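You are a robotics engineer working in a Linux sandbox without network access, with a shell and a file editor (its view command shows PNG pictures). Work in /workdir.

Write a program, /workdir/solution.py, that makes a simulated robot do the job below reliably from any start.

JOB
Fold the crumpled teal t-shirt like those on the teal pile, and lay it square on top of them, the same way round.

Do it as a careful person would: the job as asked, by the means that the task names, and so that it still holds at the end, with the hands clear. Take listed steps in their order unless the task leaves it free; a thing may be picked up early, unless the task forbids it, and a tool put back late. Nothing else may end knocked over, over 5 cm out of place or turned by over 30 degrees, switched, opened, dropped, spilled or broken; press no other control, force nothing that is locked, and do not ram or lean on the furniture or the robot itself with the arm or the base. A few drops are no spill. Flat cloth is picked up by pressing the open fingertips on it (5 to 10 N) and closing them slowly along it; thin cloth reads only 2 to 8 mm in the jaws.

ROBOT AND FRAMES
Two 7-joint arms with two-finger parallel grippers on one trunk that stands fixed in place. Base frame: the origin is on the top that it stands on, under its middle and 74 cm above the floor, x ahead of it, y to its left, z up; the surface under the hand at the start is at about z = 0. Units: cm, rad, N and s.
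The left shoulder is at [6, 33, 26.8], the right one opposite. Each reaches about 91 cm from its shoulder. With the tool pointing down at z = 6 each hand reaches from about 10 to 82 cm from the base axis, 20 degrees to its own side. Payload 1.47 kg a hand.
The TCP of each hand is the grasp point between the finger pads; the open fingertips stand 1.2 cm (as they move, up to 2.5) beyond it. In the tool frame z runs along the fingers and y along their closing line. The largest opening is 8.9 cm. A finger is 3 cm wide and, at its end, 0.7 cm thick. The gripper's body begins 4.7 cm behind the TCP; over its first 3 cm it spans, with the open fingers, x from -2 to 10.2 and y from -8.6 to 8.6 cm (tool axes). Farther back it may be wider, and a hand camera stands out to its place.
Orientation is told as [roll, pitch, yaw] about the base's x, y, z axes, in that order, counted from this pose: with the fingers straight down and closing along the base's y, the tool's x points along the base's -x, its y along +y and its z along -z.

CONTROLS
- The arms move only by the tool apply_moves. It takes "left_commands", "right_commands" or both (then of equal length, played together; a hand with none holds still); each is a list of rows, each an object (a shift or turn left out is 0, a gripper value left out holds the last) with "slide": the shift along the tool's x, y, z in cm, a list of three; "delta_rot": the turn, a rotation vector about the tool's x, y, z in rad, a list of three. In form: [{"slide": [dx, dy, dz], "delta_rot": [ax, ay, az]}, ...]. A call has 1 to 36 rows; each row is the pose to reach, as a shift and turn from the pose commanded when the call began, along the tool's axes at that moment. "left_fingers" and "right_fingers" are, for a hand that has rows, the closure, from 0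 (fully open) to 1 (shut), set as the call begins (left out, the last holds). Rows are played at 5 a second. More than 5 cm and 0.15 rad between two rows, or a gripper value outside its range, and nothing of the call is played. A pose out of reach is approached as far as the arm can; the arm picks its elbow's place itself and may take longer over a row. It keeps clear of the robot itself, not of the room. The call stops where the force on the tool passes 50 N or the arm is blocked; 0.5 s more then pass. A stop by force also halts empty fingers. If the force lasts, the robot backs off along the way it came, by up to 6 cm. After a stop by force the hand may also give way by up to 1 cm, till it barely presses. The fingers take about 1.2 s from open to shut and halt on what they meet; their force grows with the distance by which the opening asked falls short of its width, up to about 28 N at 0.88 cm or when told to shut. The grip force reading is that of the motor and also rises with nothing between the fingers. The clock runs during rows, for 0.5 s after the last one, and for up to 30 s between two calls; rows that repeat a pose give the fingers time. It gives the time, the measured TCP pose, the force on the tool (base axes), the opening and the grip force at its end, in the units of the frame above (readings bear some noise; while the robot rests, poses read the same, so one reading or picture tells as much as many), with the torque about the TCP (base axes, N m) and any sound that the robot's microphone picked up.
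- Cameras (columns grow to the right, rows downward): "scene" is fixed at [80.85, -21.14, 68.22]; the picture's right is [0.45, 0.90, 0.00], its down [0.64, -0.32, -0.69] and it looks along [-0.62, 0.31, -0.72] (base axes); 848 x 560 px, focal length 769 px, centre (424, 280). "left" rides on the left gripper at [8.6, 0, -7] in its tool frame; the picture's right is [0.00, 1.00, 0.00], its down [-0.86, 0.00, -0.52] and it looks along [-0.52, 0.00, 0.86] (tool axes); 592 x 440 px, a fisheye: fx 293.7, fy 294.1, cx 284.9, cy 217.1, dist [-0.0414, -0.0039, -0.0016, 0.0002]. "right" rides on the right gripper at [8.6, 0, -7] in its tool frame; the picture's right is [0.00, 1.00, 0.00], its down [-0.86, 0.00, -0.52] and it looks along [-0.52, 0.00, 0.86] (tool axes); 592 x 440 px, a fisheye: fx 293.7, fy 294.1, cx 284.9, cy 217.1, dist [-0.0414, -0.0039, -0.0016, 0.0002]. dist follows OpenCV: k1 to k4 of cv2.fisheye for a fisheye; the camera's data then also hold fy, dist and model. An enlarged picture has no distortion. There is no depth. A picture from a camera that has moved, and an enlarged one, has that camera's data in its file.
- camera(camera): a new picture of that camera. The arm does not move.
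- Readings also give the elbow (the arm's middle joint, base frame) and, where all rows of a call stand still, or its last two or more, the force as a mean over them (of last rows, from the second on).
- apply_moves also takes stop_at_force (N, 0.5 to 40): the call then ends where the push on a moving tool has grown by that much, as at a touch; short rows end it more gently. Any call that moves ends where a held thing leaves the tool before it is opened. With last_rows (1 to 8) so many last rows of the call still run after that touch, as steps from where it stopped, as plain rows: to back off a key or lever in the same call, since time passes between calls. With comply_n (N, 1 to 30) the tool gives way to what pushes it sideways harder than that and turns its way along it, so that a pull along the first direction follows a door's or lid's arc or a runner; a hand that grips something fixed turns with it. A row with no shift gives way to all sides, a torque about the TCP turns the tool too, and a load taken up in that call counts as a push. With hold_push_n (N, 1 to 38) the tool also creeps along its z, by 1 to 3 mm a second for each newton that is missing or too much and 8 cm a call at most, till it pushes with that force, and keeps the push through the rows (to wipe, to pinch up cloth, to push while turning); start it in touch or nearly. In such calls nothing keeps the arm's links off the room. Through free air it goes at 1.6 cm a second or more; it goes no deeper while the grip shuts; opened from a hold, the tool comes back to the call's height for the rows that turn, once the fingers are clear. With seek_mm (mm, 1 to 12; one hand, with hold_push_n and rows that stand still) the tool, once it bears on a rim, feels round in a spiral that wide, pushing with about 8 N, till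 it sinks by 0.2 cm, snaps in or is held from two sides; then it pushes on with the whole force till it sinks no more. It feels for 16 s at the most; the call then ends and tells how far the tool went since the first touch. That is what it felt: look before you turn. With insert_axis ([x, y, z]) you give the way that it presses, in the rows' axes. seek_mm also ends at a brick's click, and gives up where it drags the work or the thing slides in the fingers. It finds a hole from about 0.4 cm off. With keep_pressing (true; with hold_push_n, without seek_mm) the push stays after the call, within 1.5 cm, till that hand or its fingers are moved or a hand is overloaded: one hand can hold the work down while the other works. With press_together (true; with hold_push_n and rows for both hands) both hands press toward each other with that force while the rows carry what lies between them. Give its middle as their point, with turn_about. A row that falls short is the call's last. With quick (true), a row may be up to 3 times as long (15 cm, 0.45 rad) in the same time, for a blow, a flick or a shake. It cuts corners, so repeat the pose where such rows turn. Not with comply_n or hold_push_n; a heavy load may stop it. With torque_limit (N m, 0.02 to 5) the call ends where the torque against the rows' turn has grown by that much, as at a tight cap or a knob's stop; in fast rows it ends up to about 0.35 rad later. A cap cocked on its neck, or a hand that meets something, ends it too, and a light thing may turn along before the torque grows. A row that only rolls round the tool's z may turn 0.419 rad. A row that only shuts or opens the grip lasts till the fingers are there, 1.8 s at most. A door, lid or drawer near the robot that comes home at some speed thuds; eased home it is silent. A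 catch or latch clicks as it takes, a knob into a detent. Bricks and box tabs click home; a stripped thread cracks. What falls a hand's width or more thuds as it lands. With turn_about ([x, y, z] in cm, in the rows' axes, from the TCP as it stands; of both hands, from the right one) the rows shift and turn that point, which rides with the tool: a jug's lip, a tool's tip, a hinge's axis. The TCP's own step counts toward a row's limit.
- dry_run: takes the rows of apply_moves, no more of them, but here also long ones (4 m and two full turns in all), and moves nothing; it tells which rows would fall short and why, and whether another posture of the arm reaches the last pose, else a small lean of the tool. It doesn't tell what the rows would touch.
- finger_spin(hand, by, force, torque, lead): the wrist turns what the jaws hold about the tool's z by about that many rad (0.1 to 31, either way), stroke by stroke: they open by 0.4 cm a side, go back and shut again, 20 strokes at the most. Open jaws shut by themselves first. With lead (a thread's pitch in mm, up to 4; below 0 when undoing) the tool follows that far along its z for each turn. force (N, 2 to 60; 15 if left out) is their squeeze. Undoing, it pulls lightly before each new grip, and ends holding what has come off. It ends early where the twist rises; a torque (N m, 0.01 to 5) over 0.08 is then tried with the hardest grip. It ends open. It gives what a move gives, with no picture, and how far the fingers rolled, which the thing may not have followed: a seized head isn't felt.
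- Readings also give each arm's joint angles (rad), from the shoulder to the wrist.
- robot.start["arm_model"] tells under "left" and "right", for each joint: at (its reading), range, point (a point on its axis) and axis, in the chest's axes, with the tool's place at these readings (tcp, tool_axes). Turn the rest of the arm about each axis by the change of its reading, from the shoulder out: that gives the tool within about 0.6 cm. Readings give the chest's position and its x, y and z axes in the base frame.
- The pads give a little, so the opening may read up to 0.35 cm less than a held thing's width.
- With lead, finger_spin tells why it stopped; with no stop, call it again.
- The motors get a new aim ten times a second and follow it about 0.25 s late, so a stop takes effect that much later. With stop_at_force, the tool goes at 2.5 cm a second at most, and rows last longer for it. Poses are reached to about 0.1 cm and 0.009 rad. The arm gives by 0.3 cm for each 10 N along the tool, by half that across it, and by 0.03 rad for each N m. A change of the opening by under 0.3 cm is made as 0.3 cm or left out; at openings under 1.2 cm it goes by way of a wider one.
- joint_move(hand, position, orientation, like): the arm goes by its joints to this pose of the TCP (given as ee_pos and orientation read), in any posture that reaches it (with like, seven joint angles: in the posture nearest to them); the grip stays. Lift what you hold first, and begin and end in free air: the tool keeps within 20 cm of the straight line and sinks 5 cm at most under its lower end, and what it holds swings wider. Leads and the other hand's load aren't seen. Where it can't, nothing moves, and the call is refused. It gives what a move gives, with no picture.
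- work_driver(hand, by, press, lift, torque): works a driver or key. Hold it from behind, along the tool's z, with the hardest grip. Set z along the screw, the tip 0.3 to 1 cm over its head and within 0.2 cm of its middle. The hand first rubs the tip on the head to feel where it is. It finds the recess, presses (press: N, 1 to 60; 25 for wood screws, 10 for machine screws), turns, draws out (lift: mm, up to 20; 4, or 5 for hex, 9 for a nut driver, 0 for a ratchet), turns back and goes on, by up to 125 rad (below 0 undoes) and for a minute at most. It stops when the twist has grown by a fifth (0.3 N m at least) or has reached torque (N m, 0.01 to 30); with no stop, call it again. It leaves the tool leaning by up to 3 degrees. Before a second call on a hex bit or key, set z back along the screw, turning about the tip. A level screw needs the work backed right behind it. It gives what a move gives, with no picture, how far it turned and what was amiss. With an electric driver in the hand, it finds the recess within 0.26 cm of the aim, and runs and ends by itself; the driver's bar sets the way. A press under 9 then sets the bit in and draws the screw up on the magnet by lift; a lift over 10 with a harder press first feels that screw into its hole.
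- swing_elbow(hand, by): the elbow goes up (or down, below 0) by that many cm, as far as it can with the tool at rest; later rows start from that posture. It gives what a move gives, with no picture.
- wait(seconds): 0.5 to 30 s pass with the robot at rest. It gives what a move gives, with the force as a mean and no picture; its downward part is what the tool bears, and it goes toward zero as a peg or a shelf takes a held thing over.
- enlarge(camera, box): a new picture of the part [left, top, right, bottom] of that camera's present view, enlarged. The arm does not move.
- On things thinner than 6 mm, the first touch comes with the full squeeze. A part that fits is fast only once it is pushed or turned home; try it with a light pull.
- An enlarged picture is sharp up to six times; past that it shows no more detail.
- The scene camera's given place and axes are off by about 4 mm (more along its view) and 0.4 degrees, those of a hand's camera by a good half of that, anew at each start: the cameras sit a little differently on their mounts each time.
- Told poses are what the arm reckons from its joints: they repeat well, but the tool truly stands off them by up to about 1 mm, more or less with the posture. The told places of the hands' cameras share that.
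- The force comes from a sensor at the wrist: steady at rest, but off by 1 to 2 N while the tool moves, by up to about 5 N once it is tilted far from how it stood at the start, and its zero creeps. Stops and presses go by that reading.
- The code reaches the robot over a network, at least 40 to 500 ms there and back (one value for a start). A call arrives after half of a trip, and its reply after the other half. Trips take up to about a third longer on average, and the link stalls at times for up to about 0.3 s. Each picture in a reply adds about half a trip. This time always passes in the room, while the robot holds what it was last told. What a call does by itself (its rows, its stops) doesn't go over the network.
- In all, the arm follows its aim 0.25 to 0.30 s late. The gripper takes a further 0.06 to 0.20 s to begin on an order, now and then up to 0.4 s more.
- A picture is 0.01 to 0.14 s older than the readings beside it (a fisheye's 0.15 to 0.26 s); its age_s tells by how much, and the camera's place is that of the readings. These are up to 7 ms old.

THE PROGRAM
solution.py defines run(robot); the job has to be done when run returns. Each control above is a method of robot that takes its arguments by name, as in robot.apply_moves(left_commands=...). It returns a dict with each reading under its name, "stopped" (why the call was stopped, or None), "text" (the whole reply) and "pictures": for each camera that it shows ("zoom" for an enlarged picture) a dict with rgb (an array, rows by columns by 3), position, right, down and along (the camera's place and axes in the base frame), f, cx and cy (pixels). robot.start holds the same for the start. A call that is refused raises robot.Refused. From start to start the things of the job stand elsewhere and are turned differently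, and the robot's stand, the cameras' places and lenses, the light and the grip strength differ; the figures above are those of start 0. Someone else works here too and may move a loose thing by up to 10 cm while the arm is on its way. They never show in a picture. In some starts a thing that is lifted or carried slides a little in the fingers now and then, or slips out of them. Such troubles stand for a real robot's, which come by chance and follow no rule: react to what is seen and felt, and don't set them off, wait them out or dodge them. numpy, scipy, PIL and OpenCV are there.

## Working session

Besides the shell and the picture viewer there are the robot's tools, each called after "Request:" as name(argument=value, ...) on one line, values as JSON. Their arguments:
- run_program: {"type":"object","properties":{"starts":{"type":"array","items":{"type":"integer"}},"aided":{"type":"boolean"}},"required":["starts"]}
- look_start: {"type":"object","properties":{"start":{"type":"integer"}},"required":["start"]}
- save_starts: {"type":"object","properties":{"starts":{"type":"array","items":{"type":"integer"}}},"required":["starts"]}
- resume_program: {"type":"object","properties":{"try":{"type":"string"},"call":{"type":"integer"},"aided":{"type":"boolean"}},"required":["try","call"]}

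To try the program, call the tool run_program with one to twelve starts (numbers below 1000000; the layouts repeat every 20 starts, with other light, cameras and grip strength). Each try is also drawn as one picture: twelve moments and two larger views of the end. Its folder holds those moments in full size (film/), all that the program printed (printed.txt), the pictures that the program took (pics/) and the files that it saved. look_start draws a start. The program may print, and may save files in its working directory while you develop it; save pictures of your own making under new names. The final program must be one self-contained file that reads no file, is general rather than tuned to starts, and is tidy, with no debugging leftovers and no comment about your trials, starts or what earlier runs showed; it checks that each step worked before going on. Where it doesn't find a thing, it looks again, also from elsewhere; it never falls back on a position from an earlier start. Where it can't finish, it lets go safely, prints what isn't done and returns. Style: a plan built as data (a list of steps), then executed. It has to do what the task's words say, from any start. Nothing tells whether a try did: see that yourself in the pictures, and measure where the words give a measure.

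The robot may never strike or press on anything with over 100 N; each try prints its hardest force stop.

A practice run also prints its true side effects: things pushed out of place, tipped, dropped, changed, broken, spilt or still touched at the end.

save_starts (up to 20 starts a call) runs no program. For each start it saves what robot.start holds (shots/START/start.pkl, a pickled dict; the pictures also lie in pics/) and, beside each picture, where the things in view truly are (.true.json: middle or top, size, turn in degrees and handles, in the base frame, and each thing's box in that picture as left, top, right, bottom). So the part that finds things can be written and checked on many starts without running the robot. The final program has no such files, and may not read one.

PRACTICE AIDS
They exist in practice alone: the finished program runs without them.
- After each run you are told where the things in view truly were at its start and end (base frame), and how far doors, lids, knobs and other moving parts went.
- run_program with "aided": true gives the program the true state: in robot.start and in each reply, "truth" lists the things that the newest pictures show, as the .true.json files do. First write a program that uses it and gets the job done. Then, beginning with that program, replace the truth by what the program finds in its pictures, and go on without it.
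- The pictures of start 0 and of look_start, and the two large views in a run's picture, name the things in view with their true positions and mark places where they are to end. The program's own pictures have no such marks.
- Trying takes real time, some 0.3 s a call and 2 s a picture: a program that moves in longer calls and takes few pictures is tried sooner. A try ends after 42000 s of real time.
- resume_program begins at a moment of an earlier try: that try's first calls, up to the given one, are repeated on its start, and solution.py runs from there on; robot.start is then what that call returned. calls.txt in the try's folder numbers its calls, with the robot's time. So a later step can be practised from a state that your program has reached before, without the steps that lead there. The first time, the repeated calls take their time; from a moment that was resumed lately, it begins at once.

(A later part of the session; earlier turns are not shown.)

```bash
cd /workdir; cat src/f_job.py | head -420
```

```text
# ------------------------------------------------------------------ the job
SEARCH = [((45, 34), (45, -14)), ((65, 35), (60, -10)),       # pairs of places that the two hands look at
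          ((30, 55), (30, -45)), ((55, 60), (55, -45))]
SHIRT_LENGTH = 67
SIDE_LENGTH = 54.3                             # from a cuff to the hem corner below it, held taut
COLLAR_DOWN = [(60, 0.23), (50, 0.23), (38, 0.23), (24, 0.23)]    # the stations of the first descent
HEM_DOWN = [(23, 0.08), (22, -0.08), (14, -0.04), (2.5, 0)]
FAR_CREASE = 16.2                              # across the bench
HALF_GRIP = 11.7                               # from the packet's middle line to each hand
HEM_SHORT = 10.2                               # from the folded-up hem to the collar's tips
LET_GO = 25.8                                  # from the pile's fold to where the hands leave the packet
LABEL_AT = -0.8                                # from the pile's middle to where the print belongs


class Job:
    """What is known of the pile and the shirt."""

    def __init__(self, robot):
        self.arms = Arms(robot)
        self.attempt = 0                       # at the present stage
        self.pile = None
        self.height = None                     # of the pile, as felt
        self.bench = None                      # the frame of the place where the folding is done
        self.blob = None                       # the shirt as last seen, and its shape at each stage:
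        self.heap = self.flat = self.packet = None
        self.twist = None                      # of the hand that holds the cuff
        self.ends = None                       # where on the bench the hands lay the shirt down
        self.crease = None                     # of the far side at the shoulder, across the bench
        self.width = None                      # between the creases

    def see_pile(self, pile, height=None):
        """Measure the pile from two places above it; look from other sides if it isn't wholly in view."""
        pics = []
        for swing in (0, 0.8, -0.5):
            frame = Frame(pile.frame.origin, turn(UP * swing)[:2, :2] @ pile.frame.u * np.sign(pile.frame.u[0]))
            pics += [self.arms.look({"left": frame.place(a, 4)}, frame)[0] for a in (-5, 5)]
            top = height or np.median(relief(pics, frame.origin, 7, 1.5)[1])
            view = TopView(pics, top - 0.5)
            blob = view.nearest_with_print(frame.origin)
            if blob:
                pile = Pile.of(blob, top)
                pile.label, pile.pics = view.label(pile.frame.origin, (self.pile or pile).frame.u), pics
                if blob.whole:
                    save_pics("pile%03d" % self.arms.robot.n, pics)  # dev
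                    return pile
        raise Trouble("the pile could not be measured")

    def see_shirt(self, middle, half):
        """Look down on both ends of the shirt; look further afield if it isn't wholly in view."""
        frame, pics = self.bench, []
        for attempt in range(len(SEARCH) + 2):
            apart = (half + 5 * (attempt % 3)) * frame.v
            pics += self.arms.look({hand: middle + SIDE[hand] * apart for hand in HANDS}, frame)
            blobs = TopView(pics, 0.6).blobs(self.pile)
            if blobs and blobs[0].whole:
                self.blob = blobs[0]
                save_pics("look%03d" % self.arms.robot.n, pics)  # dev
                return self.blob
            middle = blobs[0].middle if blobs else np.mean(SEARCH[attempt % len(SEARCH)], 0)
        raise Trouble("the shirt was not found")

    def see_flat(self):
        middle = self.flat.frame.place(-15, -33) if self.flat else self.bench.place(-2, -33)
        self.flat = Flat(self.see_shirt(middle, 23), self.bench)
        tell(self.flat)  # dev
        return self.flat


# ------------------------------------------------------------------ finding things
def find_things(job):
    """Find the pile and the heap; the pile is the squarer one, and shows its whole print."""
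    pics = []
    for hand in HANDS:
        job.arms.unwind(hand)
    for spots in SEARCH:
        pics += job.arms.look(dict(zip(HANDS, np.array(spots, float))), BASE)
        blobs = sorted(TopView(pics, 2).blobs(), key=lambda blob: -blob.print_area * blob.fill)
        if len(blobs) > 1 and blobs[0].print_area > 40:
            job.pile = job.see_pile(Pile.of(blobs[0], 2))
            job.blob = max(blobs[1:], key=lambda blob: blob.area)
            return
    raise Trouble("the pile and the shirt were not both found")


def choose_bench(job):
    """The folding is done in front of the robot, with the shirt's collar beside the pile."""
    pile = job.pile
    a, b = pile.frame.local(BASE.origin)
    job.bench = Frame(pile.frame.place(min(a + 43.5, pile.length / 2 - 12), min(b + 26, -pile.width / 2 - 5.5)),
                      pile.frame.u)
    print("pile", pile.frame, pile.length, pile.width, pile.top, "bench", job.bench)  # dev
    if job.bench.place(0, -SHIRT_LENGTH)[0] < 25:
        raise Trouble("there is no room to spread the shirt between the pile and the robot")


def feel_pile(job):
    frame = job.pile.frame
    job.height = job.arms.feel("left", xyz(frame.place(-8, 0), job.pile.top + 1.8), frame.axes("left"))
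    print("felt", job.height)  # dev


# ------------------------------------------------------------------ from the heap to a spread shirt
def take_cuff(job):
    """Find the sleeve's edge on top of the heap from three close-ups, pinch it and draw it aside."""
    arms, bench = job.arms, job.bench
    heap = job.heap = Heap(job.see_shirt(job.blob.middle, 12))
    pics = []
    for a, b in ((5, 0), (0, 2), (-5, 0)):
        spots = {"left": heap.cuff + a * bench.u + b * bench.v}
        arms.hover(spots if pics else {**spots, "right": heap.hem - 30 * bench.v}, bench, 26)
        pics.append(arms.close_up("left", xyz(heap.cuff, 5), 9))
    if not job.blob.still_in(arms.picture("left")):
        raise Trouble("the shirt has been moved")
    crest, uphill, height = sleeve_crest(pics, heap.cuff)
    print("cuff", heap.cuff, crest, height, "hem", heap.hem)  # dev
    axes = closing_along("left", unit(uphill + 1.7 * heap.inward))
    return [Pinch({"left": (crest + 0.3 * uphill, axes)}, 4.0, height - 0.7,
                  deeper=0.5, thinnest=0.13, thickest=0.38, shirt=job.blob),
            Move({"left": [tips_at("left", xyz(crest, height + 6), axes),
                           tips_at("left", xyz(crest - 16 * bench.u + 4 * bench.v, 17.5), axes)]})]


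def take_hem(job):
    return [Pinch({"right": (job.heap.hem, closing_along("right", job.heap.inward))}, 4.4, 0.3)]


def holding_up(hand, bench, a, b, height, twist=0):
    """The pose of a hand that holds the shirt up; high up it leans toward the other one."""
    axes = lean(turn(UP * twist) @ bench.axes(hand), -SIDE[hand] * bench.v, np.clip((height - 35) / 45, 0, 0.7))
    return tips_at(hand, xyz(bench.place(a, b), height), axes)


def spreading(job):
    """The hands' ways that lift the cuff till the collar swings free, and only then spread the side."""
    stations = {"left": [(-6, -12, 62, job.twist), (-6, -6, 62, job.twist), (-10, 7, 61, job.twist)],
                "right": [(6, -28, 20), (-6, -42, 35), (-10, -45.5, 68)]}
    return {hand: [holding_up(hand, job.bench, *station) for station in stations[hand]] for hand in HANDS}


def hang(job):
    arms, bench, job.twist = job.arms, job.bench, -1.3
    first = {"left": xyz(bench.place(-8, -12), 32), "right": xyz(arms.tips("right")[:2] - 4 * bench.v, 8)}
    ways = {hand: [tips_at(hand, first[hand], arms.pose(hand)[1])] + way for hand, way in spreading(job).items()}
    return [Move(ways, rest=2), Tauten(0.55)]


def check_hang(job):
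    print("span", job.arms.span())  # dev
    if abs(job.arms.span() - SIDE_LENGTH) > 7:
        raise Trouble("the shirt does not hang by one side")


def hang_again(job):
    """After a bad lay-out, lift the shirt once more with the cuff twisted further."""
    if not job.attempt:
        return []
    job.twist = -1.7
    first = {"left": (0, -10, 38), "right": (4, -50, 18)}
    return [Move({hand: [holding_up(hand, job.bench, *first[hand])] + way for hand, way in spreading(job).items()}, rest=2)]


def descent(bench, ends, stations, nearest, twist=0):
    """Ways that roll the hanging shirt out on the table till the hands are at their ends.

    Each station is the left hand's height and a skew. With a skew, the collar's end comes down
    first and hangs in under its hand. The left hand's twist holds the shoulder open till it lies.
    """
    ways = {hand: [] for hand in HANDS}
    for left, skew in stations:
        way = np.array([np.cos(skew), -np.sin(skew)])
        heights = left, max(left + (ends["right"] - ends["left"]) @ way, 2.5)
        twists = twist * np.interp(left, [14, 24], [0, 1]), 0
        for hand, height, limit, turned in zip(HANDS, heights, nearest, twists):
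            a, b = ends[hand] - 1.05 * height * way
            ways[hand].append(holding_up(hand, bench, max(a, limit), b, height, turned))
    return ways


def side_at_far_edge(span):
    """Where on the bench the cuff and the hem corner lie, so far apart, when the shirt is spread."""
    return {"left": np.array([32.3, -10.8]), "right": np.array([24.3, -10.8 - np.sqrt(span ** 2 - 8 ** 2)])}


def lay_out(job):
    """Lay the shirt down away from the robot, with a pull that keeps the hem flat, and raise the side that is held."""
    bench, job.ends = job.bench, side_at_far_edge(SIDE_LENGTH + 1.4)
    nearest = bench.local(BASE.origin)[0] + np.array([23, 16])
    collar = descent(bench, side_at_far_edge(SIDE_LENGTH - 0.5), COLLAR_DOWN, nearest, job.twist)
    hem = descent(bench, job.ends, HEM_DOWN, nearest, job.twist)
    return [Move({hand: collar[hand][:1] for hand in HANDS}, rest=2),
            Move({hand: collar[hand][1:] + hem[hand] for hand in HANDS}),
            Move({hand: way[:4] for hand, way in over_far_side(job, FAR_CREASE, 0).items()}, step=3, rest=1)]


def over_far_side(job, crease, tilt):
    """The hands' arcs over the far side's crease, which lies so far across the bench at the shoulder."""
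    bench, creases = job.bench, {"left": crease, "right": FAR_CREASE}
    return {hand: arc(hand, bench.place(a, b), bench.place(2 * creases[hand] - a, b), bench.axes(hand), tilt, (2, 2))
            for hand, (a, b) in job.ends.items()}


def find_crease(job):
    """Place the far side's crease by the collar's near tip, and check that its far tip lies open."""
    pics = [job.arms.picture("left")]
    save_pics("mid%03d" % job.arms.robot.n, pics)  # dev
    view = TopView(pics, 0.6, shut=True)
    places = job.bench.local(view.xy)
    view.teal &= (((-16, -15) < places) & (places < (13, 10))).all(-1)
    blobs = view.blobs(job.pile)
    if not blobs:
        raise Trouble("the collar does not show")
    outline = job.bench.local(blobs[0].outline)
    near, far = topmost(outline, -16, -2), topmost(outline, 3, 10)
    job.crease = np.clip(21.9 + near @ (0.7, 0.5), 12, 18.5)
    print("collar at", near, far, job.crease)  # dev
    if near[1] - far[1] > 2.5:
        raise Flaw("a shoulder lies folded over")


# ------------------------------------------------------------------ from the spread shirt to a strip
def fold_far_side(job):
    ways = over_far_side(job, job.crease, 0.35)
    return [Move({hand: way[4:] for hand, way in ways.items()}, step=3), Release()]


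def see_spread(job):
    job.flat = None
    job.see_flat()


def take_far_side(job):
    """Pinch the far side's crease at both ends and lift the shirt by it; curls fall out as it hangs."""
    flat, frame = job.flat, job.flat.frame
    hem, shoulder = flat.ends(-2)
    along = {"left": shoulder - 2, "right": max(hem + (7 if job.attempt else 3), flat.ends(-13)[0] + 1)}
    spots = {hand: (frame.place(-1.2, b), lean(frame.axes(hand), -frame.u, 0.15)) for hand, b in along.items()}
    job.ends = {"left": np.array([13, along["left"] - flat.top]),
                "right": np.array([13, along["right"] - flat.top + 1.5])}
    return [Pinch(spots, 4.4, 0.0, thinnest=0.3, inward=-frame.u, shirt=flat.blob),
            Move(descent(job.bench, job.ends, [(10, 0), (33, 0), (40, 0)], (-21, -21)), rest=4),
            Tauten(0.55, step=0.5)]


def lay_again(job):
    bench, ends = job.bench, job.ends
    ends["right"] = ends["left"] - (0, job.arms.span() - 0.5)
    down = descent(bench, ends, [(38, 0), (32, 0), (22, 0), (12, 0)], (-21, -21))
    for hand in HANDS:
        down[hand].append(tips_at(hand, xyz(bench.place(*ends[hand]), 1.5), lean(bench.axes(hand), -bench.u, 0.5)))
    return [Move(down), Release()]


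def check_face_down(job):
    see_spread(job)
    flat = job.flat
    if not 56 < flat.length < 74 or flat.blob.print_area > 10 or np.ptp(flat.sides(flat.top - 35)) < 32:
        raise Trouble("the shirt does not lie spread out face down")


def check_laid(job):
    check_face_down(job)
    if job.flat.top - np.median([job.flat.ends(a)[0] for a in range(-30, -2)]) < SHIRT_LENGTH - 0.6:
        raise Flaw("the hem is curled")


def fold_near_side(job):
    """Pinch the near shoulder and hem corner, and fold that side over so that the collar is in the middle."""
    flat, frame = job.flat, job.flat.frame
    collar, corner = flat.collar(), flat.sides(flat.end + 4)[0]
    job.width = np.clip(-2 * collar, job.pile.width - 1, job.pile.width + 0.7)
    places = {"left": (collar - 21, flat.ends(collar - 21)[1] - 2.5),
              "right": (corner + 1.2, flat.ends(corner + 2)[0] + 2.5)}
    creases = {"left": -job.width - 1.2, "right": -job.width + 0.8}
    print("near", places, "width", job.width)  # dev
    spots, over = {}, {}
    for hand, (a, b) in places.items():
        axes, taut = frame.axes(hand), b + 0.7 * SIDE[hand]
        spots[hand] = frame.place(a, b), lean(axes, frame.u, 0.1)
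        over[hand] = arc(hand, frame.place(a, taut), frame.place(2 * creases[hand] - a, taut), axes, 0.4, (0.8, 1.5), 0.7)
    return [Pinch(spots, 4.4, 0.1, shirt=flat.blob), Move(over, step=2.5), Release()]


def check_strip(job):
    flat = job.see_flat()
    if abs(np.ptp(flat.sides(flat.end + 10)) - job.width) > 6:
        raise Trouble("the sides are not folded in")


def fold_sleeve(job):
    """Turn in what the near sleeve sticks out beyond the side."""
    flat, frame = job.flat, job.flat.frame
    cuff = flat.sticking_out(-job.width)
    print("cuff", cuff, "side", -job.width)  # dev
    if cuff is None:
        return []
    start, end, axes = frame.place(*cuff), frame.place(flat.collar() + 3.5, flat.top - 17), frame.axes("left")
    return [Pinch({"left": (start, lean(axes, frame.u, 0.1))}, 4.0, 0.1, shirt=flat.blob),
            Move({"left": arc("left", start, end, axes, 0.4, (1, 2.5), 0.6)}, step=3),
            Release(("left",))]


def check_sleeve(job):
    check_strip(job)
    flat = job.flat
    if flat.sticking_out(min(-job.width, flat.sides(flat.top - 35)[0]) - 0.5) is not None:
        raise Flaw("a sleeve sticks out")


# ------------------------------------------------------------------ from the strip to a packet
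def astride(hand, forward, tilt):
    """Tool axes for holding an edge that lies square to a level direction, leaning that way."""
    return lean(upright(heading(forward) + np.pi / 2 + (0.2 if hand == "right" else 0)), forward, tilt)


def bring_hem_nearer(job):
    """Make a pleat across the strip, so that the left hand reaches the hem; folding that up pulls it out again."""
    flat, frame = job.flat, job.flat.frame
    carry, at_hem = 9, astride("left", frame.v, 0.1)
    while carry < 24 and strain("left", xyz(frame.place(2 - job.width, flat.end + carry - 1), TIPS), at_hem) > ARM:
        carry += 1
    print("carry", carry); job.carry = carry  # dev
    spots, above, over, b = {}, {}, {}, flat.end + min(19, 26 - carry / 2)
    for hand, side in zip(HANDS, flat.sides(b)):
        start, axes = frame.place(side + 1.2 * SIDE[hand], b), frame.axes(hand)
        spots[hand] = start, lean(axes, SIDE[hand] * frame.u, 0.1)
        above[hand] = tips_at(hand, xyz(start + SIDE[hand] * (4 * frame.v - 2 * frame.u), 18), axes)
        over[hand] = arc(hand, start, start + carry * frame.v, axes, 0, (1, 2.5))
    return [Approach(above, 4.4), Pinch(spots, 4.4, 0.0, shirt=flat.blob), Move(over, step=3), Release()]


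def see_pile_again(job):
    job.pile = job.see_pile(job.pile, job.height - 0.2)


def shoulder_places(flat):
    """For each hand, where across and along the strip its shoulder seam is to be held."""
    centre = np.mean([flat.sides(flat.top - b) for b in (9, 14, 19)])
    across = {hand: centre - SIDE[hand] * HALF_GRIP for hand in HANDS}
    return {hand: (a, flat.ends(a)[1]) for hand, a in across.items()}


def fold_up_hem(job):
    """Pinch the strip's hem corners and carry them to just short of its shoulders."""
    flat, frame = job.flat, job.flat.frame
    spots, over = {}, {}
    for (hand, (across, _)), side in zip(shoulder_places(flat).items(), flat.sides(flat.end + 4)):
        a, axes = side + 2 * SIDE[hand], astride(hand, frame.v, 0)
        start, end = frame.place(a, flat.ends(a)[0] + 0.4), frame.place(across, flat.top - HEM_SHORT)
        spots[hand] = start, lean(axes, frame.v, 0.1)
        swing = arc(hand, start, end, axes, 0.65 if hand == "left" else 0.1, (1, 4), 30 / np.linalg.norm(end - start))
        over[hand] = swing[:-1] + [tips_at(hand, xyz(end, z), axes) for z in (3.5, 1.3)]
    above = {"left": tips_at("left", xyz(spots["left"][0] + 35 * frame.v, 22), frame.axes("left")),
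             "right": tips_at("right", xyz(spots["right"][0], 22), frame.axes("right"))}
    return [Unwind("left", REACHING_ACROSS), Unwind("right"), Approach(above, 4.4),
            Pinch(spots, 3.6, 0.0, thinnest=0.13, inward=0.5 * frame.v, shirt=flat.blob),
            Move(over, step=3.5, rest=1)]


def gather_shoulders(job):
    flat, v = job.flat, job.flat.frame.v
    seams, hem = shoulder_places(flat), flat.top - HEM_SHORT
    pins = {hand: (flat.frame.place(a, hem), astride(hand, v, 0)) for hand, (a, _) in seams.items()}
    print("seams", seams, "hem", hem)  # dev
    return [Gather(pins, v, min(max(b for _, b in seams.values()) - hem + 0.8, WIDEST))]


# ------------------------------------------------------------------ onto the pile
def lift_packet(job):
    """Lift the packet and turn it to hang face forward over the pile."""
    u, v = job.pile.frame.u, job.flat.frame.v
    middle = job.flat.frame.place(np.mean([a for a, _ in shoulder_places(job.flat).values()]), job.flat.top - HEM_SHORT)
    above = job.pile.frame.place(0, -3)
    stations = [(middle - 2 * v, 10, v, 0),    # the place between the hands, its height, the way they face, their lean
                (middle - 8 * v, 24, v, 0),
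                (middle - 10 * v + 3 * u, 35, unit(3 * v + u), 0),
                ((middle + above) / 2 + 2 * u, 37, unit(v + 3 * u), 0),
                (above, 37, u, 0.2)]
    return [Move({hand: [tips_at(hand, xyz(centre + side * HALF_GRIP * left_of(forward), z), astride(hand, forward, tilt))
                         for centre, z, forward, tilt in stations] for hand, side in SIDE.items()}, rest=3)]


def over_pile(job, path):
    """The hands' ways through (distance short of the pile's fold, height above its top, forward lean).

    Where the right hand falls short, the left one leads by a little.
    """
    frame = Frame(job.pile.frame.place(job.pile.length / 2, 0), job.pile.frame.u)
    ways = {hand: [] for hand in HANDS}
    for short, height, tilt in path:
        lag, z = 0, job.height - 0.2 + height
        axes = {hand: astride(hand, frame.u, tilt) for hand in HANDS}
        while lag < 30 and not reaches("right", xyz(frame.place(-short - lag, -HALF_GRIP), z), axes["right"]):
            lag += 0.25
        for hand, behind in zip(HANDS, (max(lag - 2.5, 0), lag)):
            ways[hand].append(tips_at(hand, xyz(frame.place(-short - behind, SIDE[hand] * HALF_GRIP), z), axes[hand]))
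    return ways


def lay_down_packet(job):
    """Swing the packet's fold out over the pile's far end, and draw it back as it is laid down."""
    u, throw = job.pile.frame.u, [(9.5, 0), (0, 0), (0, 4.5), (0, 9)]
    swing = {hand: [(tcp - xyz(short * u, sink + 2.2 * axes[2, 2]), axes) for short, sink in throw]
             for hand, [(tcp, axes)] in over_pile(job, [(-1, 30, 0.4)]).items()}
    down = [(LET_GO - 17, 16.5, 0.3), (LET_GO - 10, 11, 0.3), (LET_GO - 4, 6.5, 0.35), (LET_GO, 3, 0.35)]
    return [Move({hand: way[:1] for hand, way in swing.items()}, rest=8),
            Move({hand: way[1:] for hand, way in swing.items()}, step=4.8, rest=1),
            Move(over_pile(job, down), step=3)]


def tip_collar_back(job):
    """Let go, and pass the fingers low over the shoulders, to tip back a collar that has stayed on the chest."""
    frame = Frame(job.pile.frame.place(job.pile.length / 2 - LET_GO, 0), job.pile.frame.u)
    path = [(0, HALF_GRIP, 4.2, 0.2), (0, 10.5, 3.6, 0.15), (-3.7, 10.5, 3.2, 0.05), (-7.1, 10.5, 2.6, 0), (-8, 10.5, 9, 0)]
    return [Release(opening=5, rise=False),
            Move({hand: [tips_at(hand, xyz(frame.place(a, b * side), job.height + z), astride(hand, frame.u, tilt))
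                         for a, b, z, tilt in path] for hand, side in SIDE.items()}, step=2)]


def see_packet(job):
    job.arms.move({"right": [(xyz(job.bench.place(-5, -20), 30), astride("right", job.pile.frame.u, 0))]})
```

```bash
cd /workdir; sed -n 420,520p src/f_job.py; cat src/a_head.py src/c_arms.py
```

```text
    job.arms.move({"right": [(xyz(job.bench.place(-5, -20), 30), astride("right", job.pile.frame.u, 0))]})
    job.packet = job.see_pile(job.pile)
    tell_packet(job)  # dev


def follow_pile(job):
    """The pile's collar still shows beyond the packet's, and tells how far the pile was dragged along."""
    frame = job.pile.frame
    dragged = -job.pile.length / 2 - frame.local(job.packet.outline_at(job.pile.top - 0.5))[:, 0].min()
    print("dragged %.1f" % dragged)  # dev
    if dragged > 0.6:
        frame.origin = frame.place(-dragged, 0)


def draw_shoulders(job):
    """Take the shoulders alone and draw them back till the print is in its place; the fold rolls up to the pile's end."""
    frame, u, label = job.pile.frame, job.pile.frame.u, job.packet.label
    clear_of_hem, slack = job.pile.length / 2 - LET_GO - 3.1, 1.1
    aside = np.clip(frame.local(label.origin)[1] / 2, -1.5, 1.5)
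    spots, ways = {}, {}
    for hand, side in SIDE.items():
        level = frame.local(label.place(0, side * HALF_GRIP))[0]
        bite = min(level - 13.3, clear_of_hem)
        start = frame.place(bite, aside + side * (HALF_GRIP - 0.2))
        end = frame.place(bite - level + LABEL_AT - slack, 0.2 + side * HALF_GRIP)
        spots[hand] = start - 2.4 * u, astride(hand, u, 0.15)
        path = [(start, 4, 0.15)] + [(end + 0.022 * z ** 2 * u, z, 0.3) for z in np.linspace(18, 4, 4)]
        ways[hand] = [tips_at(hand, xyz(place, job.height + z), astride(hand, u, tilt)) for place, z, tilt in path]
    return [Approach({hand: tips_at(hand, xyz(place, 22), axes) for hand, (place, axes) in spots.items()}, 4.8),
            Pinch(spots, 4.8, job.height + 0.42, deeper=0.05, inward=2 * u, rake=True),
            Move(ways, step=2),
            Release(opening=5.5)]


def check_square(job):
    see_packet(job)
    frame, label = job.pile.frame, job.packet.label
    if (abs(frame.local(label.origin) - (LABEL_AT, 0)) > 2).any() or abs(label.u @ frame.v) > 0.12:
        raise Flaw("the shirt does not lie square on the pile")


# ------------------------------------------------------------------ the plan
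@dataclass
class Stage:
    """A part of the job. Its functions look, check, or return the steps that the arms take next."""
    name: str
    parts: list
    look_again: object = None                  # before a new attempt that follows a mishap
    attempts: int = 3

    def do(self, job):
        for job.attempt in range(self.attempts):
            try:
                for part in self.parts:
                    print("==", part.__name__)  # dev
                    for step in part(job) or []:
                        step.do(job.arms)
                return
            except Flaw as flaw:
                print(f"{self.name}: {flaw}")
            except Trouble as trouble:
                if job.attempt == self.attempts - 1:
                    raise
                print(f"{self.name}: {trouble}")
                job.arms.put_back()
                if self.look_again:
                    self.look_again(job)


PLAN = [
    Stage("find the pile and the shirt", [find_things]),
    Stage("choose a place to fold", [choose_bench, feel_pile], attempts=1),
    Stage("hang the shirt up by one side", [take_cuff, take_hem, hang, check_hang]),
    Stage("lay it out face down", [hang_again, lay_out, find_crease]),
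    Stage("fold the far side in", [fold_far_side, see_spread], attempts=1),
    Stage("hang it smooth", [take_far_side, lay_again, check_laid], see_spread, attempts=2),
    Stage("fold the near side in", [fold_near_side, check_strip], check_face_down),
    Stage("turn the sleeve in", [fold_sleeve, check_sleeve], check_strip),
    Stage("bring the hem within reach", [bring_hem_nearer, check_strip], check_strip),
    Stage("fold the hem up", [see_pile_again, fold_up_hem], check_strip),
    Stage("lay the shirt on the pile",
          [gather_shoulders, lift_packet, lay_down_packet, tip_collar_back, see_packet, follow_pile], attempts=1),
    Stage("draw it square", [draw_shoulders, check_square], see_packet, attempts=2),
]


def run(robot):
    job = Job(robot)
    for done, stage in enumerate(PLAN):
        try:
            stage.do(job)
        except (Trouble, robot.Refused) as trouble:
            print(f"Gave up: {trouble}. Not done: " + "; ".join(stage.name for stage in PLAN[done:]) + ".")
            job.arms.withdraw()
            return
    print("end ")  # dev
"""Fold the crumpled teal t-shirt and lay it square on the teal pile.

The shirt is hung up by a cuff and the hem corner below it, and laid face down beside the pile.
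Both sides are folded in and the hem is folded up. The hands then gather the shoulders in beside
the hem, lift the packet and swing it onto the pile, where it lands face up. Last, the shoulders
are drawn square. Lengths are in cm, in the base frame.
"""
from contextlib import suppress
from dataclasses import dataclass

import cv2
import numpy as np
from scipy.ndimage import map_coordinates
from scipy.spatial.transform import Rotation


class Trouble(Exception):
    """A step did not work."""


class OutOfReach(Trouble):
    """An arm fell short of a pose."""


class Flaw(Trouble):
    """A step worked, but not neatly."""


# ------------------------------------------------------------------ arms
class Arms:
    """The robot's controls in terms of base-frame poses, with a watch on what the hands hold."""

    def __init__(self, robot):
        self.robot = robot
        self.state = robot.start
        self.holding = set()
        self.trail = []                        # both hands' poses since the cloth was taken

    def pose(self, hand):
        angles = self.state[hand + "_orientation"]
        return np.array(self.state[hand + "_ee_pos"], float), Rotation.from_euler("xyz", angles).as_matrix() @ DOWN

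    def tips(self, hand):
        tcp, axes = self.pose(hand)
        return tcp + TIPS * axes[:, 2]

    def span(self):
        return np.linalg.norm(self.tips("left") - self.tips("right"))

    def has_cloth(self, hand):
        return self.state[hand + "_gripper_width"] > 0.02

    def play(self, rows, opening=None, **call):
        """One call of apply_moves; rows maps hands to lists of poses."""
        poses = [rows.get(hand) or [self.pose(hand)] * max(map(len, rows.values())) for hand in HANDS]
        gap_now = hand_gap(*map(self.pose, HANDS))
        if min(map(hand_gap, *poses)) < min(0.5, gap_now - 0.1):
            raise Trouble("the hands would meet")
        for hand, way in rows.items():
            tcp, axes = self.pose(hand)
            call[hand + "_commands"] = [{"slide": (axes.T @ (p - tcp)).tolist(),
                                         "delta_rot": Rotation.from_matrix(axes.T @ r).as_rotvec().tolist()} for p, r in way]
            if opening is not None:
                call[hand + "_fingers"] = 1 - opening / WIDEST
        self.trail = self.trail + [tuple(map(self.pose, HANDS))] if self.holding else []
        self.state = self.robot.apply_moves(**call)
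        if self.holding and not self.state["stopped"]:
            self.trail += list(zip(*poses))[1::2]
        lost = {hand for hand in self.holding if not self.has_cloth(hand)}
        self.holding -= lost
        if lost:
            raise Trouble("the cloth slipped out of the " + " and ".join(sorted(lost)) + " hand")
        if self.state["stopped"]:
            raise Trouble("a move was stopped: " + str(self.state["stopped"]))

    def move(self, ways, opening=None, step=4.5, rest=0):
        """Take the hands through their lists of poses; a row that falls short is passed over."""
        misses = 0
        while True:
            rows = rows_through({hand: self.pose(hand) for hand in ways}, ways, step)
            rows = {hand: way + way[-1:] * rest for hand, way in rows.items()}
            count = len(next(iter(rows.values())))
            self.play({hand: way[:36] for hand, way in rows.items()}, opening)
            done = min(count, 36)
            if "out of reach" in self.state["text"]:
                misses += 1
                off = np.max([[np.linalg.norm(p - self.pose(hand)[0]) for p, _ in way[:36]]
                              for hand, way in rows.items()], 0)
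                done = len(off) - np.argmin(off[::-1])
                if off.min() > 3 or misses > 5:
                    raise OutOfReach("a pose is out of reach")
            if done >= count - rest:
                return
            ways = {hand: way[done:count - rest] for hand, way in rows.items()}
            opening, step = None, step + 0.1

    def grip(self, hands, opening, rows):
        self.play({hand: [self.pose(hand)] * rows for hand in hands}, opening)

    def put_back(self):
        """Carry what is still held back the way it came, let go, and raise the hands."""
        held, self.holding = self.holding, set()
        if held and self.trail:
            self.move(dict(zip(HANDS, zip(*self.trail[::-1]))))
        Release(opening=5).do(self)

    def withdraw(self):
        """End with empty hands clear of the work, as far as the arms still can."""
        with suppress(Trouble, self.robot.Refused):
            self.put_back()
        for step in (Release(opening=WIDEST, rise=False), Unwind("left"), Unwind("right")):
            with suppress(Trouble, self.robot.Refused):
                step.do(self)

    def unwind(self, hand, posture=None, onward=()):
        """Raise an empty hand and take it by its joints to an easy posture, and on, if the other arm leaves room."""
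        tcp, axes = self.pose(hand)
        way = tcp[:2] - SHOULDER[hand][:2]
        place = SHOULDER[hand][:2] + unit(way) * np.clip(np.linalg.norm(way), 35, 55)
        with suppress(Trouble):
            if tcp[2] < 24:
                self.move({hand: [(xyz(tcp, 26), axes)]})
        with suppress(self.robot.Refused):
            for tcp, axes in [(xyz(place, 32), BASE.axes(hand)), *onward]:
                self.state = self.robot.joint_move(hand=hand, position=tcp.tolist(), like=posture or EASY_POSTURE[hand],
                                                   orientation=Rotation.from_matrix(axes @ DOWN).as_euler("xyz").tolist())

    def approach(self, poses, opening=None):
        """Take empty hands to poses in free air; an arm that winds up on the way goes there again by its joints."""
        ways = {hand: [pose] for hand, pose in poses.items()}
        with suppress(OutOfReach):
            self.move(ways, opening, rest=1)
        stuck = [hand for hand in poses if (np.abs(self.state[hand + "_joint angles"][::2]) > WOUND_UP).any()]
        for hand in stuck:
            self.unwind(hand, onward=[(xyz(poses[hand][0], max(poses[hand][0][2], 20)), poses[hand][1])])
        if any(np.linalg.norm(tcp - self.pose(hand)[0]) > 0.5 for hand, (tcp, _) in poses.items()):
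            self.move(ways, rest=1)

    def awkward(self, hand):
        joints = self.state[hand + "_joint angles"]
        return abs(joints[1]) > 1.2 or abs(joints[2]) > 1.2 or abs(joints[4]) > 1.6 or not 0 < joints[5] < 2.6

    def feel(self, hand, point, axes):
        """The height of what lies a little below a point."""
        self.move({hand: [tips_at(hand, point + rise * UP, axes) for rise in (8, 0)]}, 0)
        self.play({hand: [self.pose(hand)] * 20}, hold_push_n=4)
        height = self.tips(hand)[2] + 0.1
        self.move({hand: [tips_at(hand, point + 15 * UP, axes)]})
        return height

    def picture(self, hand):
        return self.robot.camera(camera=hand)["pictures"][hand]

    def close_up(self, hand, point, half):
        """An enlarged picture of what lies within `half` of a point."""
        whole = self.picture(hand)
        u, v = project(whole, point)
        size = half * whole["f"] / np.linalg.norm(point - whole["position"])
        box = np.clip([u - size, v - size, u + size, v + size], 0, whole["rgb"].shape[1::-1] * 2)
        return self.robot.enlarge(camera=hand, box=box.astype(int).tolist())["pictures"]["zoom"]

    def hover(self, spots, frame, height=38):
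        """Hold the open hands' cameras over places on the table, as near as they reach."""
        poses = {}
        for hand, spot in spots.items():
            if self.awkward(hand):
                self.unwind(hand)
            axes = lean(frame.axes(hand), -SIDE[hand] * frame.v, 0.35)
            tcp = xyz(spot - (axes @ CAMERA)[:2], height)
            while strain(hand, tcp, axes) > ARM - 1:
                tcp = tcp - xyz(unit((tcp - SHOULDER[hand])[:2]), 0)
            poses[hand] = tcp, axes
        self.approach(poses, WIDEST)

    def look(self, spots, frame):
        self.hover(spots, frame)
        return [self.picture(hand) for hand in spots]


# ------------------------------------------------------------------ steps
@dataclass
class Move:
    """Take the hands through lists of poses."""
    ways: dict
    step: float = 4.5                          # the longest row
    rest: int = 0                              # rows at the last pose

    def do(self, arms):
        arms.move(self.ways, step=self.step, rest=self.rest)


@dataclass
class Unwind:
    """Take an empty hand by its joints to an easy posture."""
    hand: str
    posture: list = None

    def do(self, arms):
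        arms.unwind(self.hand, self.posture)


@dataclass
class Approach:
    """Take the empty hands to poses in free air."""
    poses: dict
    opening: float

    def do(self, arms):
        arms.approach(self.poses, self.opening)


@dataclass
class Pinch:
    """Come down on the cloth and shut the fingers, again if they catch too little or too much."""
    spots: dict                                # hand: (place, tool axes)
    opening: float
    floor: float = 0.05                        # the height of the lowest fingertip
    deeper: float = 0.15
    thinnest: float = 0.0
    thickest: float = 2.0
    inward: tuple = (0, 0)                     # the way to more cloth
    rake: bool = False                         # the finger on that side stays in place
    shirt: object = None                       # as it was seen; it must still lie there

    def do(self, arms):
        floor, further = dict.fromkeys(self.spots, self.floor), 0
        for attempt in range(4):
            opening = self.opening + 2 * further
            poses = {hand: pinch_pose(hand, xy + np.multiply(self.inward, further), axes, opening, floor[hand])
                     for hand, (xy, axes) in self.spots.items() if hand not in arms.holding}
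            if attempt:
                arms.grip(poses, 4, 1)
            arms.approach({hand: (tcp + 5 * UP, axes) for hand, (tcp, axes) in poses.items()}, opening)
            if self.shirt and not all(self.shirt.still_in(arms.picture(hand)) for hand in poses):
                raise Trouble("the shirt has been moved")
            arms.play({hand: [(tcp + rise * UP, axes) for rise in (2.5, 0)] for hand, (tcp, axes) in poses.items()},
                      stop_at_force=20)
            rise = max(0, tips_beyond(4.4) - tips_beyond(opening))
            closing = np.minimum(np.arange(1, opening * 0.67 + 3) / (opening * 0.67), 1)
            shift = xyz(unit(self.inward), 0) * opening / 2 if self.rake else 0
            arms.play({hand: [(tcp + rise * min(1, 2 * part) * UP + part * shift, axes) for part in closing]
                       for hand, (tcp, axes) in poses.items()}, 0)
            weak = [hand for hand in poses if arms.has_cloth(hand) and arms.state[hand + "_grip_force"] < 15]
            if weak:
                arms.grip(weak, 0, 3)
            for hand in poses:
                width = arms.state[hand + "_gripper_width"]
                if not arms.has_cloth(hand):
                    floor[hand] -= self.deeper
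                elif self.thinnest < width < self.thickest or attempt == 3:
                    arms.holding.add(hand)
                elif width >= self.thickest:
                    floor[hand] += 0.7 * self.deeper
            if arms.holding >= set(self.spots):
                return
            further = min(further + (1 if self.thinnest else 0.25), 2)
        raise Trouble("the fingers did not catch the cloth")


@dataclass
class Gather:
    """Add the cloth that lies ahead to what the hands hold: one finger pins, the other reaches out and draws in."""
    pins: dict                                 # hand: (place, tool axes)
    ahead: np.ndarray
    opening: float
    thickness: float = 0.9                     # of the cloth under the pinning finger

    def poses(self, openings, slope, floor):
        """The hands' poses that keep the pinning finger in place at these openings.

        When they are wide open, the lower finger is at the floor, and the pinning one is the higher by the slope.
        """
        ways, wide = {hand: [] for hand in self.pins}, self.opening
        for hand, (place, axes) in self.pins.items():
            tcp, axes = pinch_pose(hand, place + self.ahead * wide / 2, lean(axes, -self.ahead, slope / wide), wide, floor)
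            for opening in openings:
                back, longer = (wide - max(opening, 0.9)) / 2, tips_beyond(opening) - tips_beyond(wide)
                ways[hand].append((tcp - xyz(back * self.ahead, 0) - longer * axes[:, 2], axes))
        return ways

    def do(self, arms):
        held = {hand: arms.state[hand + "_gripper_width"] for hand in self.pins}
        openings = np.clip(np.arange(1.5, self.opening + 4.5, 1.5), 0, self.opening)
        for floor in (0, -0.15, -0.3):
            arms.holding.clear()
            for opening in np.linspace(0, self.opening, 5)[1:]:
                arms.move(self.poses([opening], -1.6, self.thickness), opening)
            down = self.poses([self.opening], self.thickness, floor)
            arms.play(rows_through({hand: arms.pose(hand) for hand in HANDS}, down, 1), stop_at_force=20)
            arms.move(self.poses(self.opening - openings, self.thickness, floor), 0)
            arms.grip(HANDS, 0, 3)
            if all(arms.state[hand + "_gripper_width"] > width + 0.1 for hand, width in held.items()):
                arms.holding.update(self.pins)
                return
        raise Trouble("the shoulders were not caught")


@dataclass
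class Tauten:
    """Draw the hands apart till the pull of the cloth between them has grown by so much."""
    pull: float
    step: float = 1                            # of each hand
    most: int = 8

    def do(self, arms):
        line = unit(xyz(arms.pose("left")[0] - arms.pose("right")[0], 0))
        pulls = []
        for _ in range(self.most):
            pulls.append(np.subtract(arms.state["right_ft_force"], arms.state["left_ft_force"]) @ line / 2)
            if pulls[-1] - min(pulls) > self.pull:
                return
            arms.move({hand: [(arms.pose(hand)[0] + SIDE[hand] * self.step * line, arms.pose(hand)[1])] for hand in HANDS})


@dataclass
class Release:
    """Open the fingers a little, draw them out of the cloth and rise."""
    hands: tuple = HANDS
    opening: float = 3.1
    rise: bool = True

    def do(self, arms):
        arms.holding -= set(self.hands)
        arms.grip(self.hands, self.opening, 2 if self.opening < 4 else 4)
        poses = {hand: arms.pose(hand) for hand in self.hands}
        if self.rise:
            with suppress(OutOfReach):
                arms.move({hand: [(tcp - 4 * axes[:, 2] + rise * UP, axes) for rise in (0.5, 8)]
                           for hand, (tcp, axes) in poses.items()})
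```

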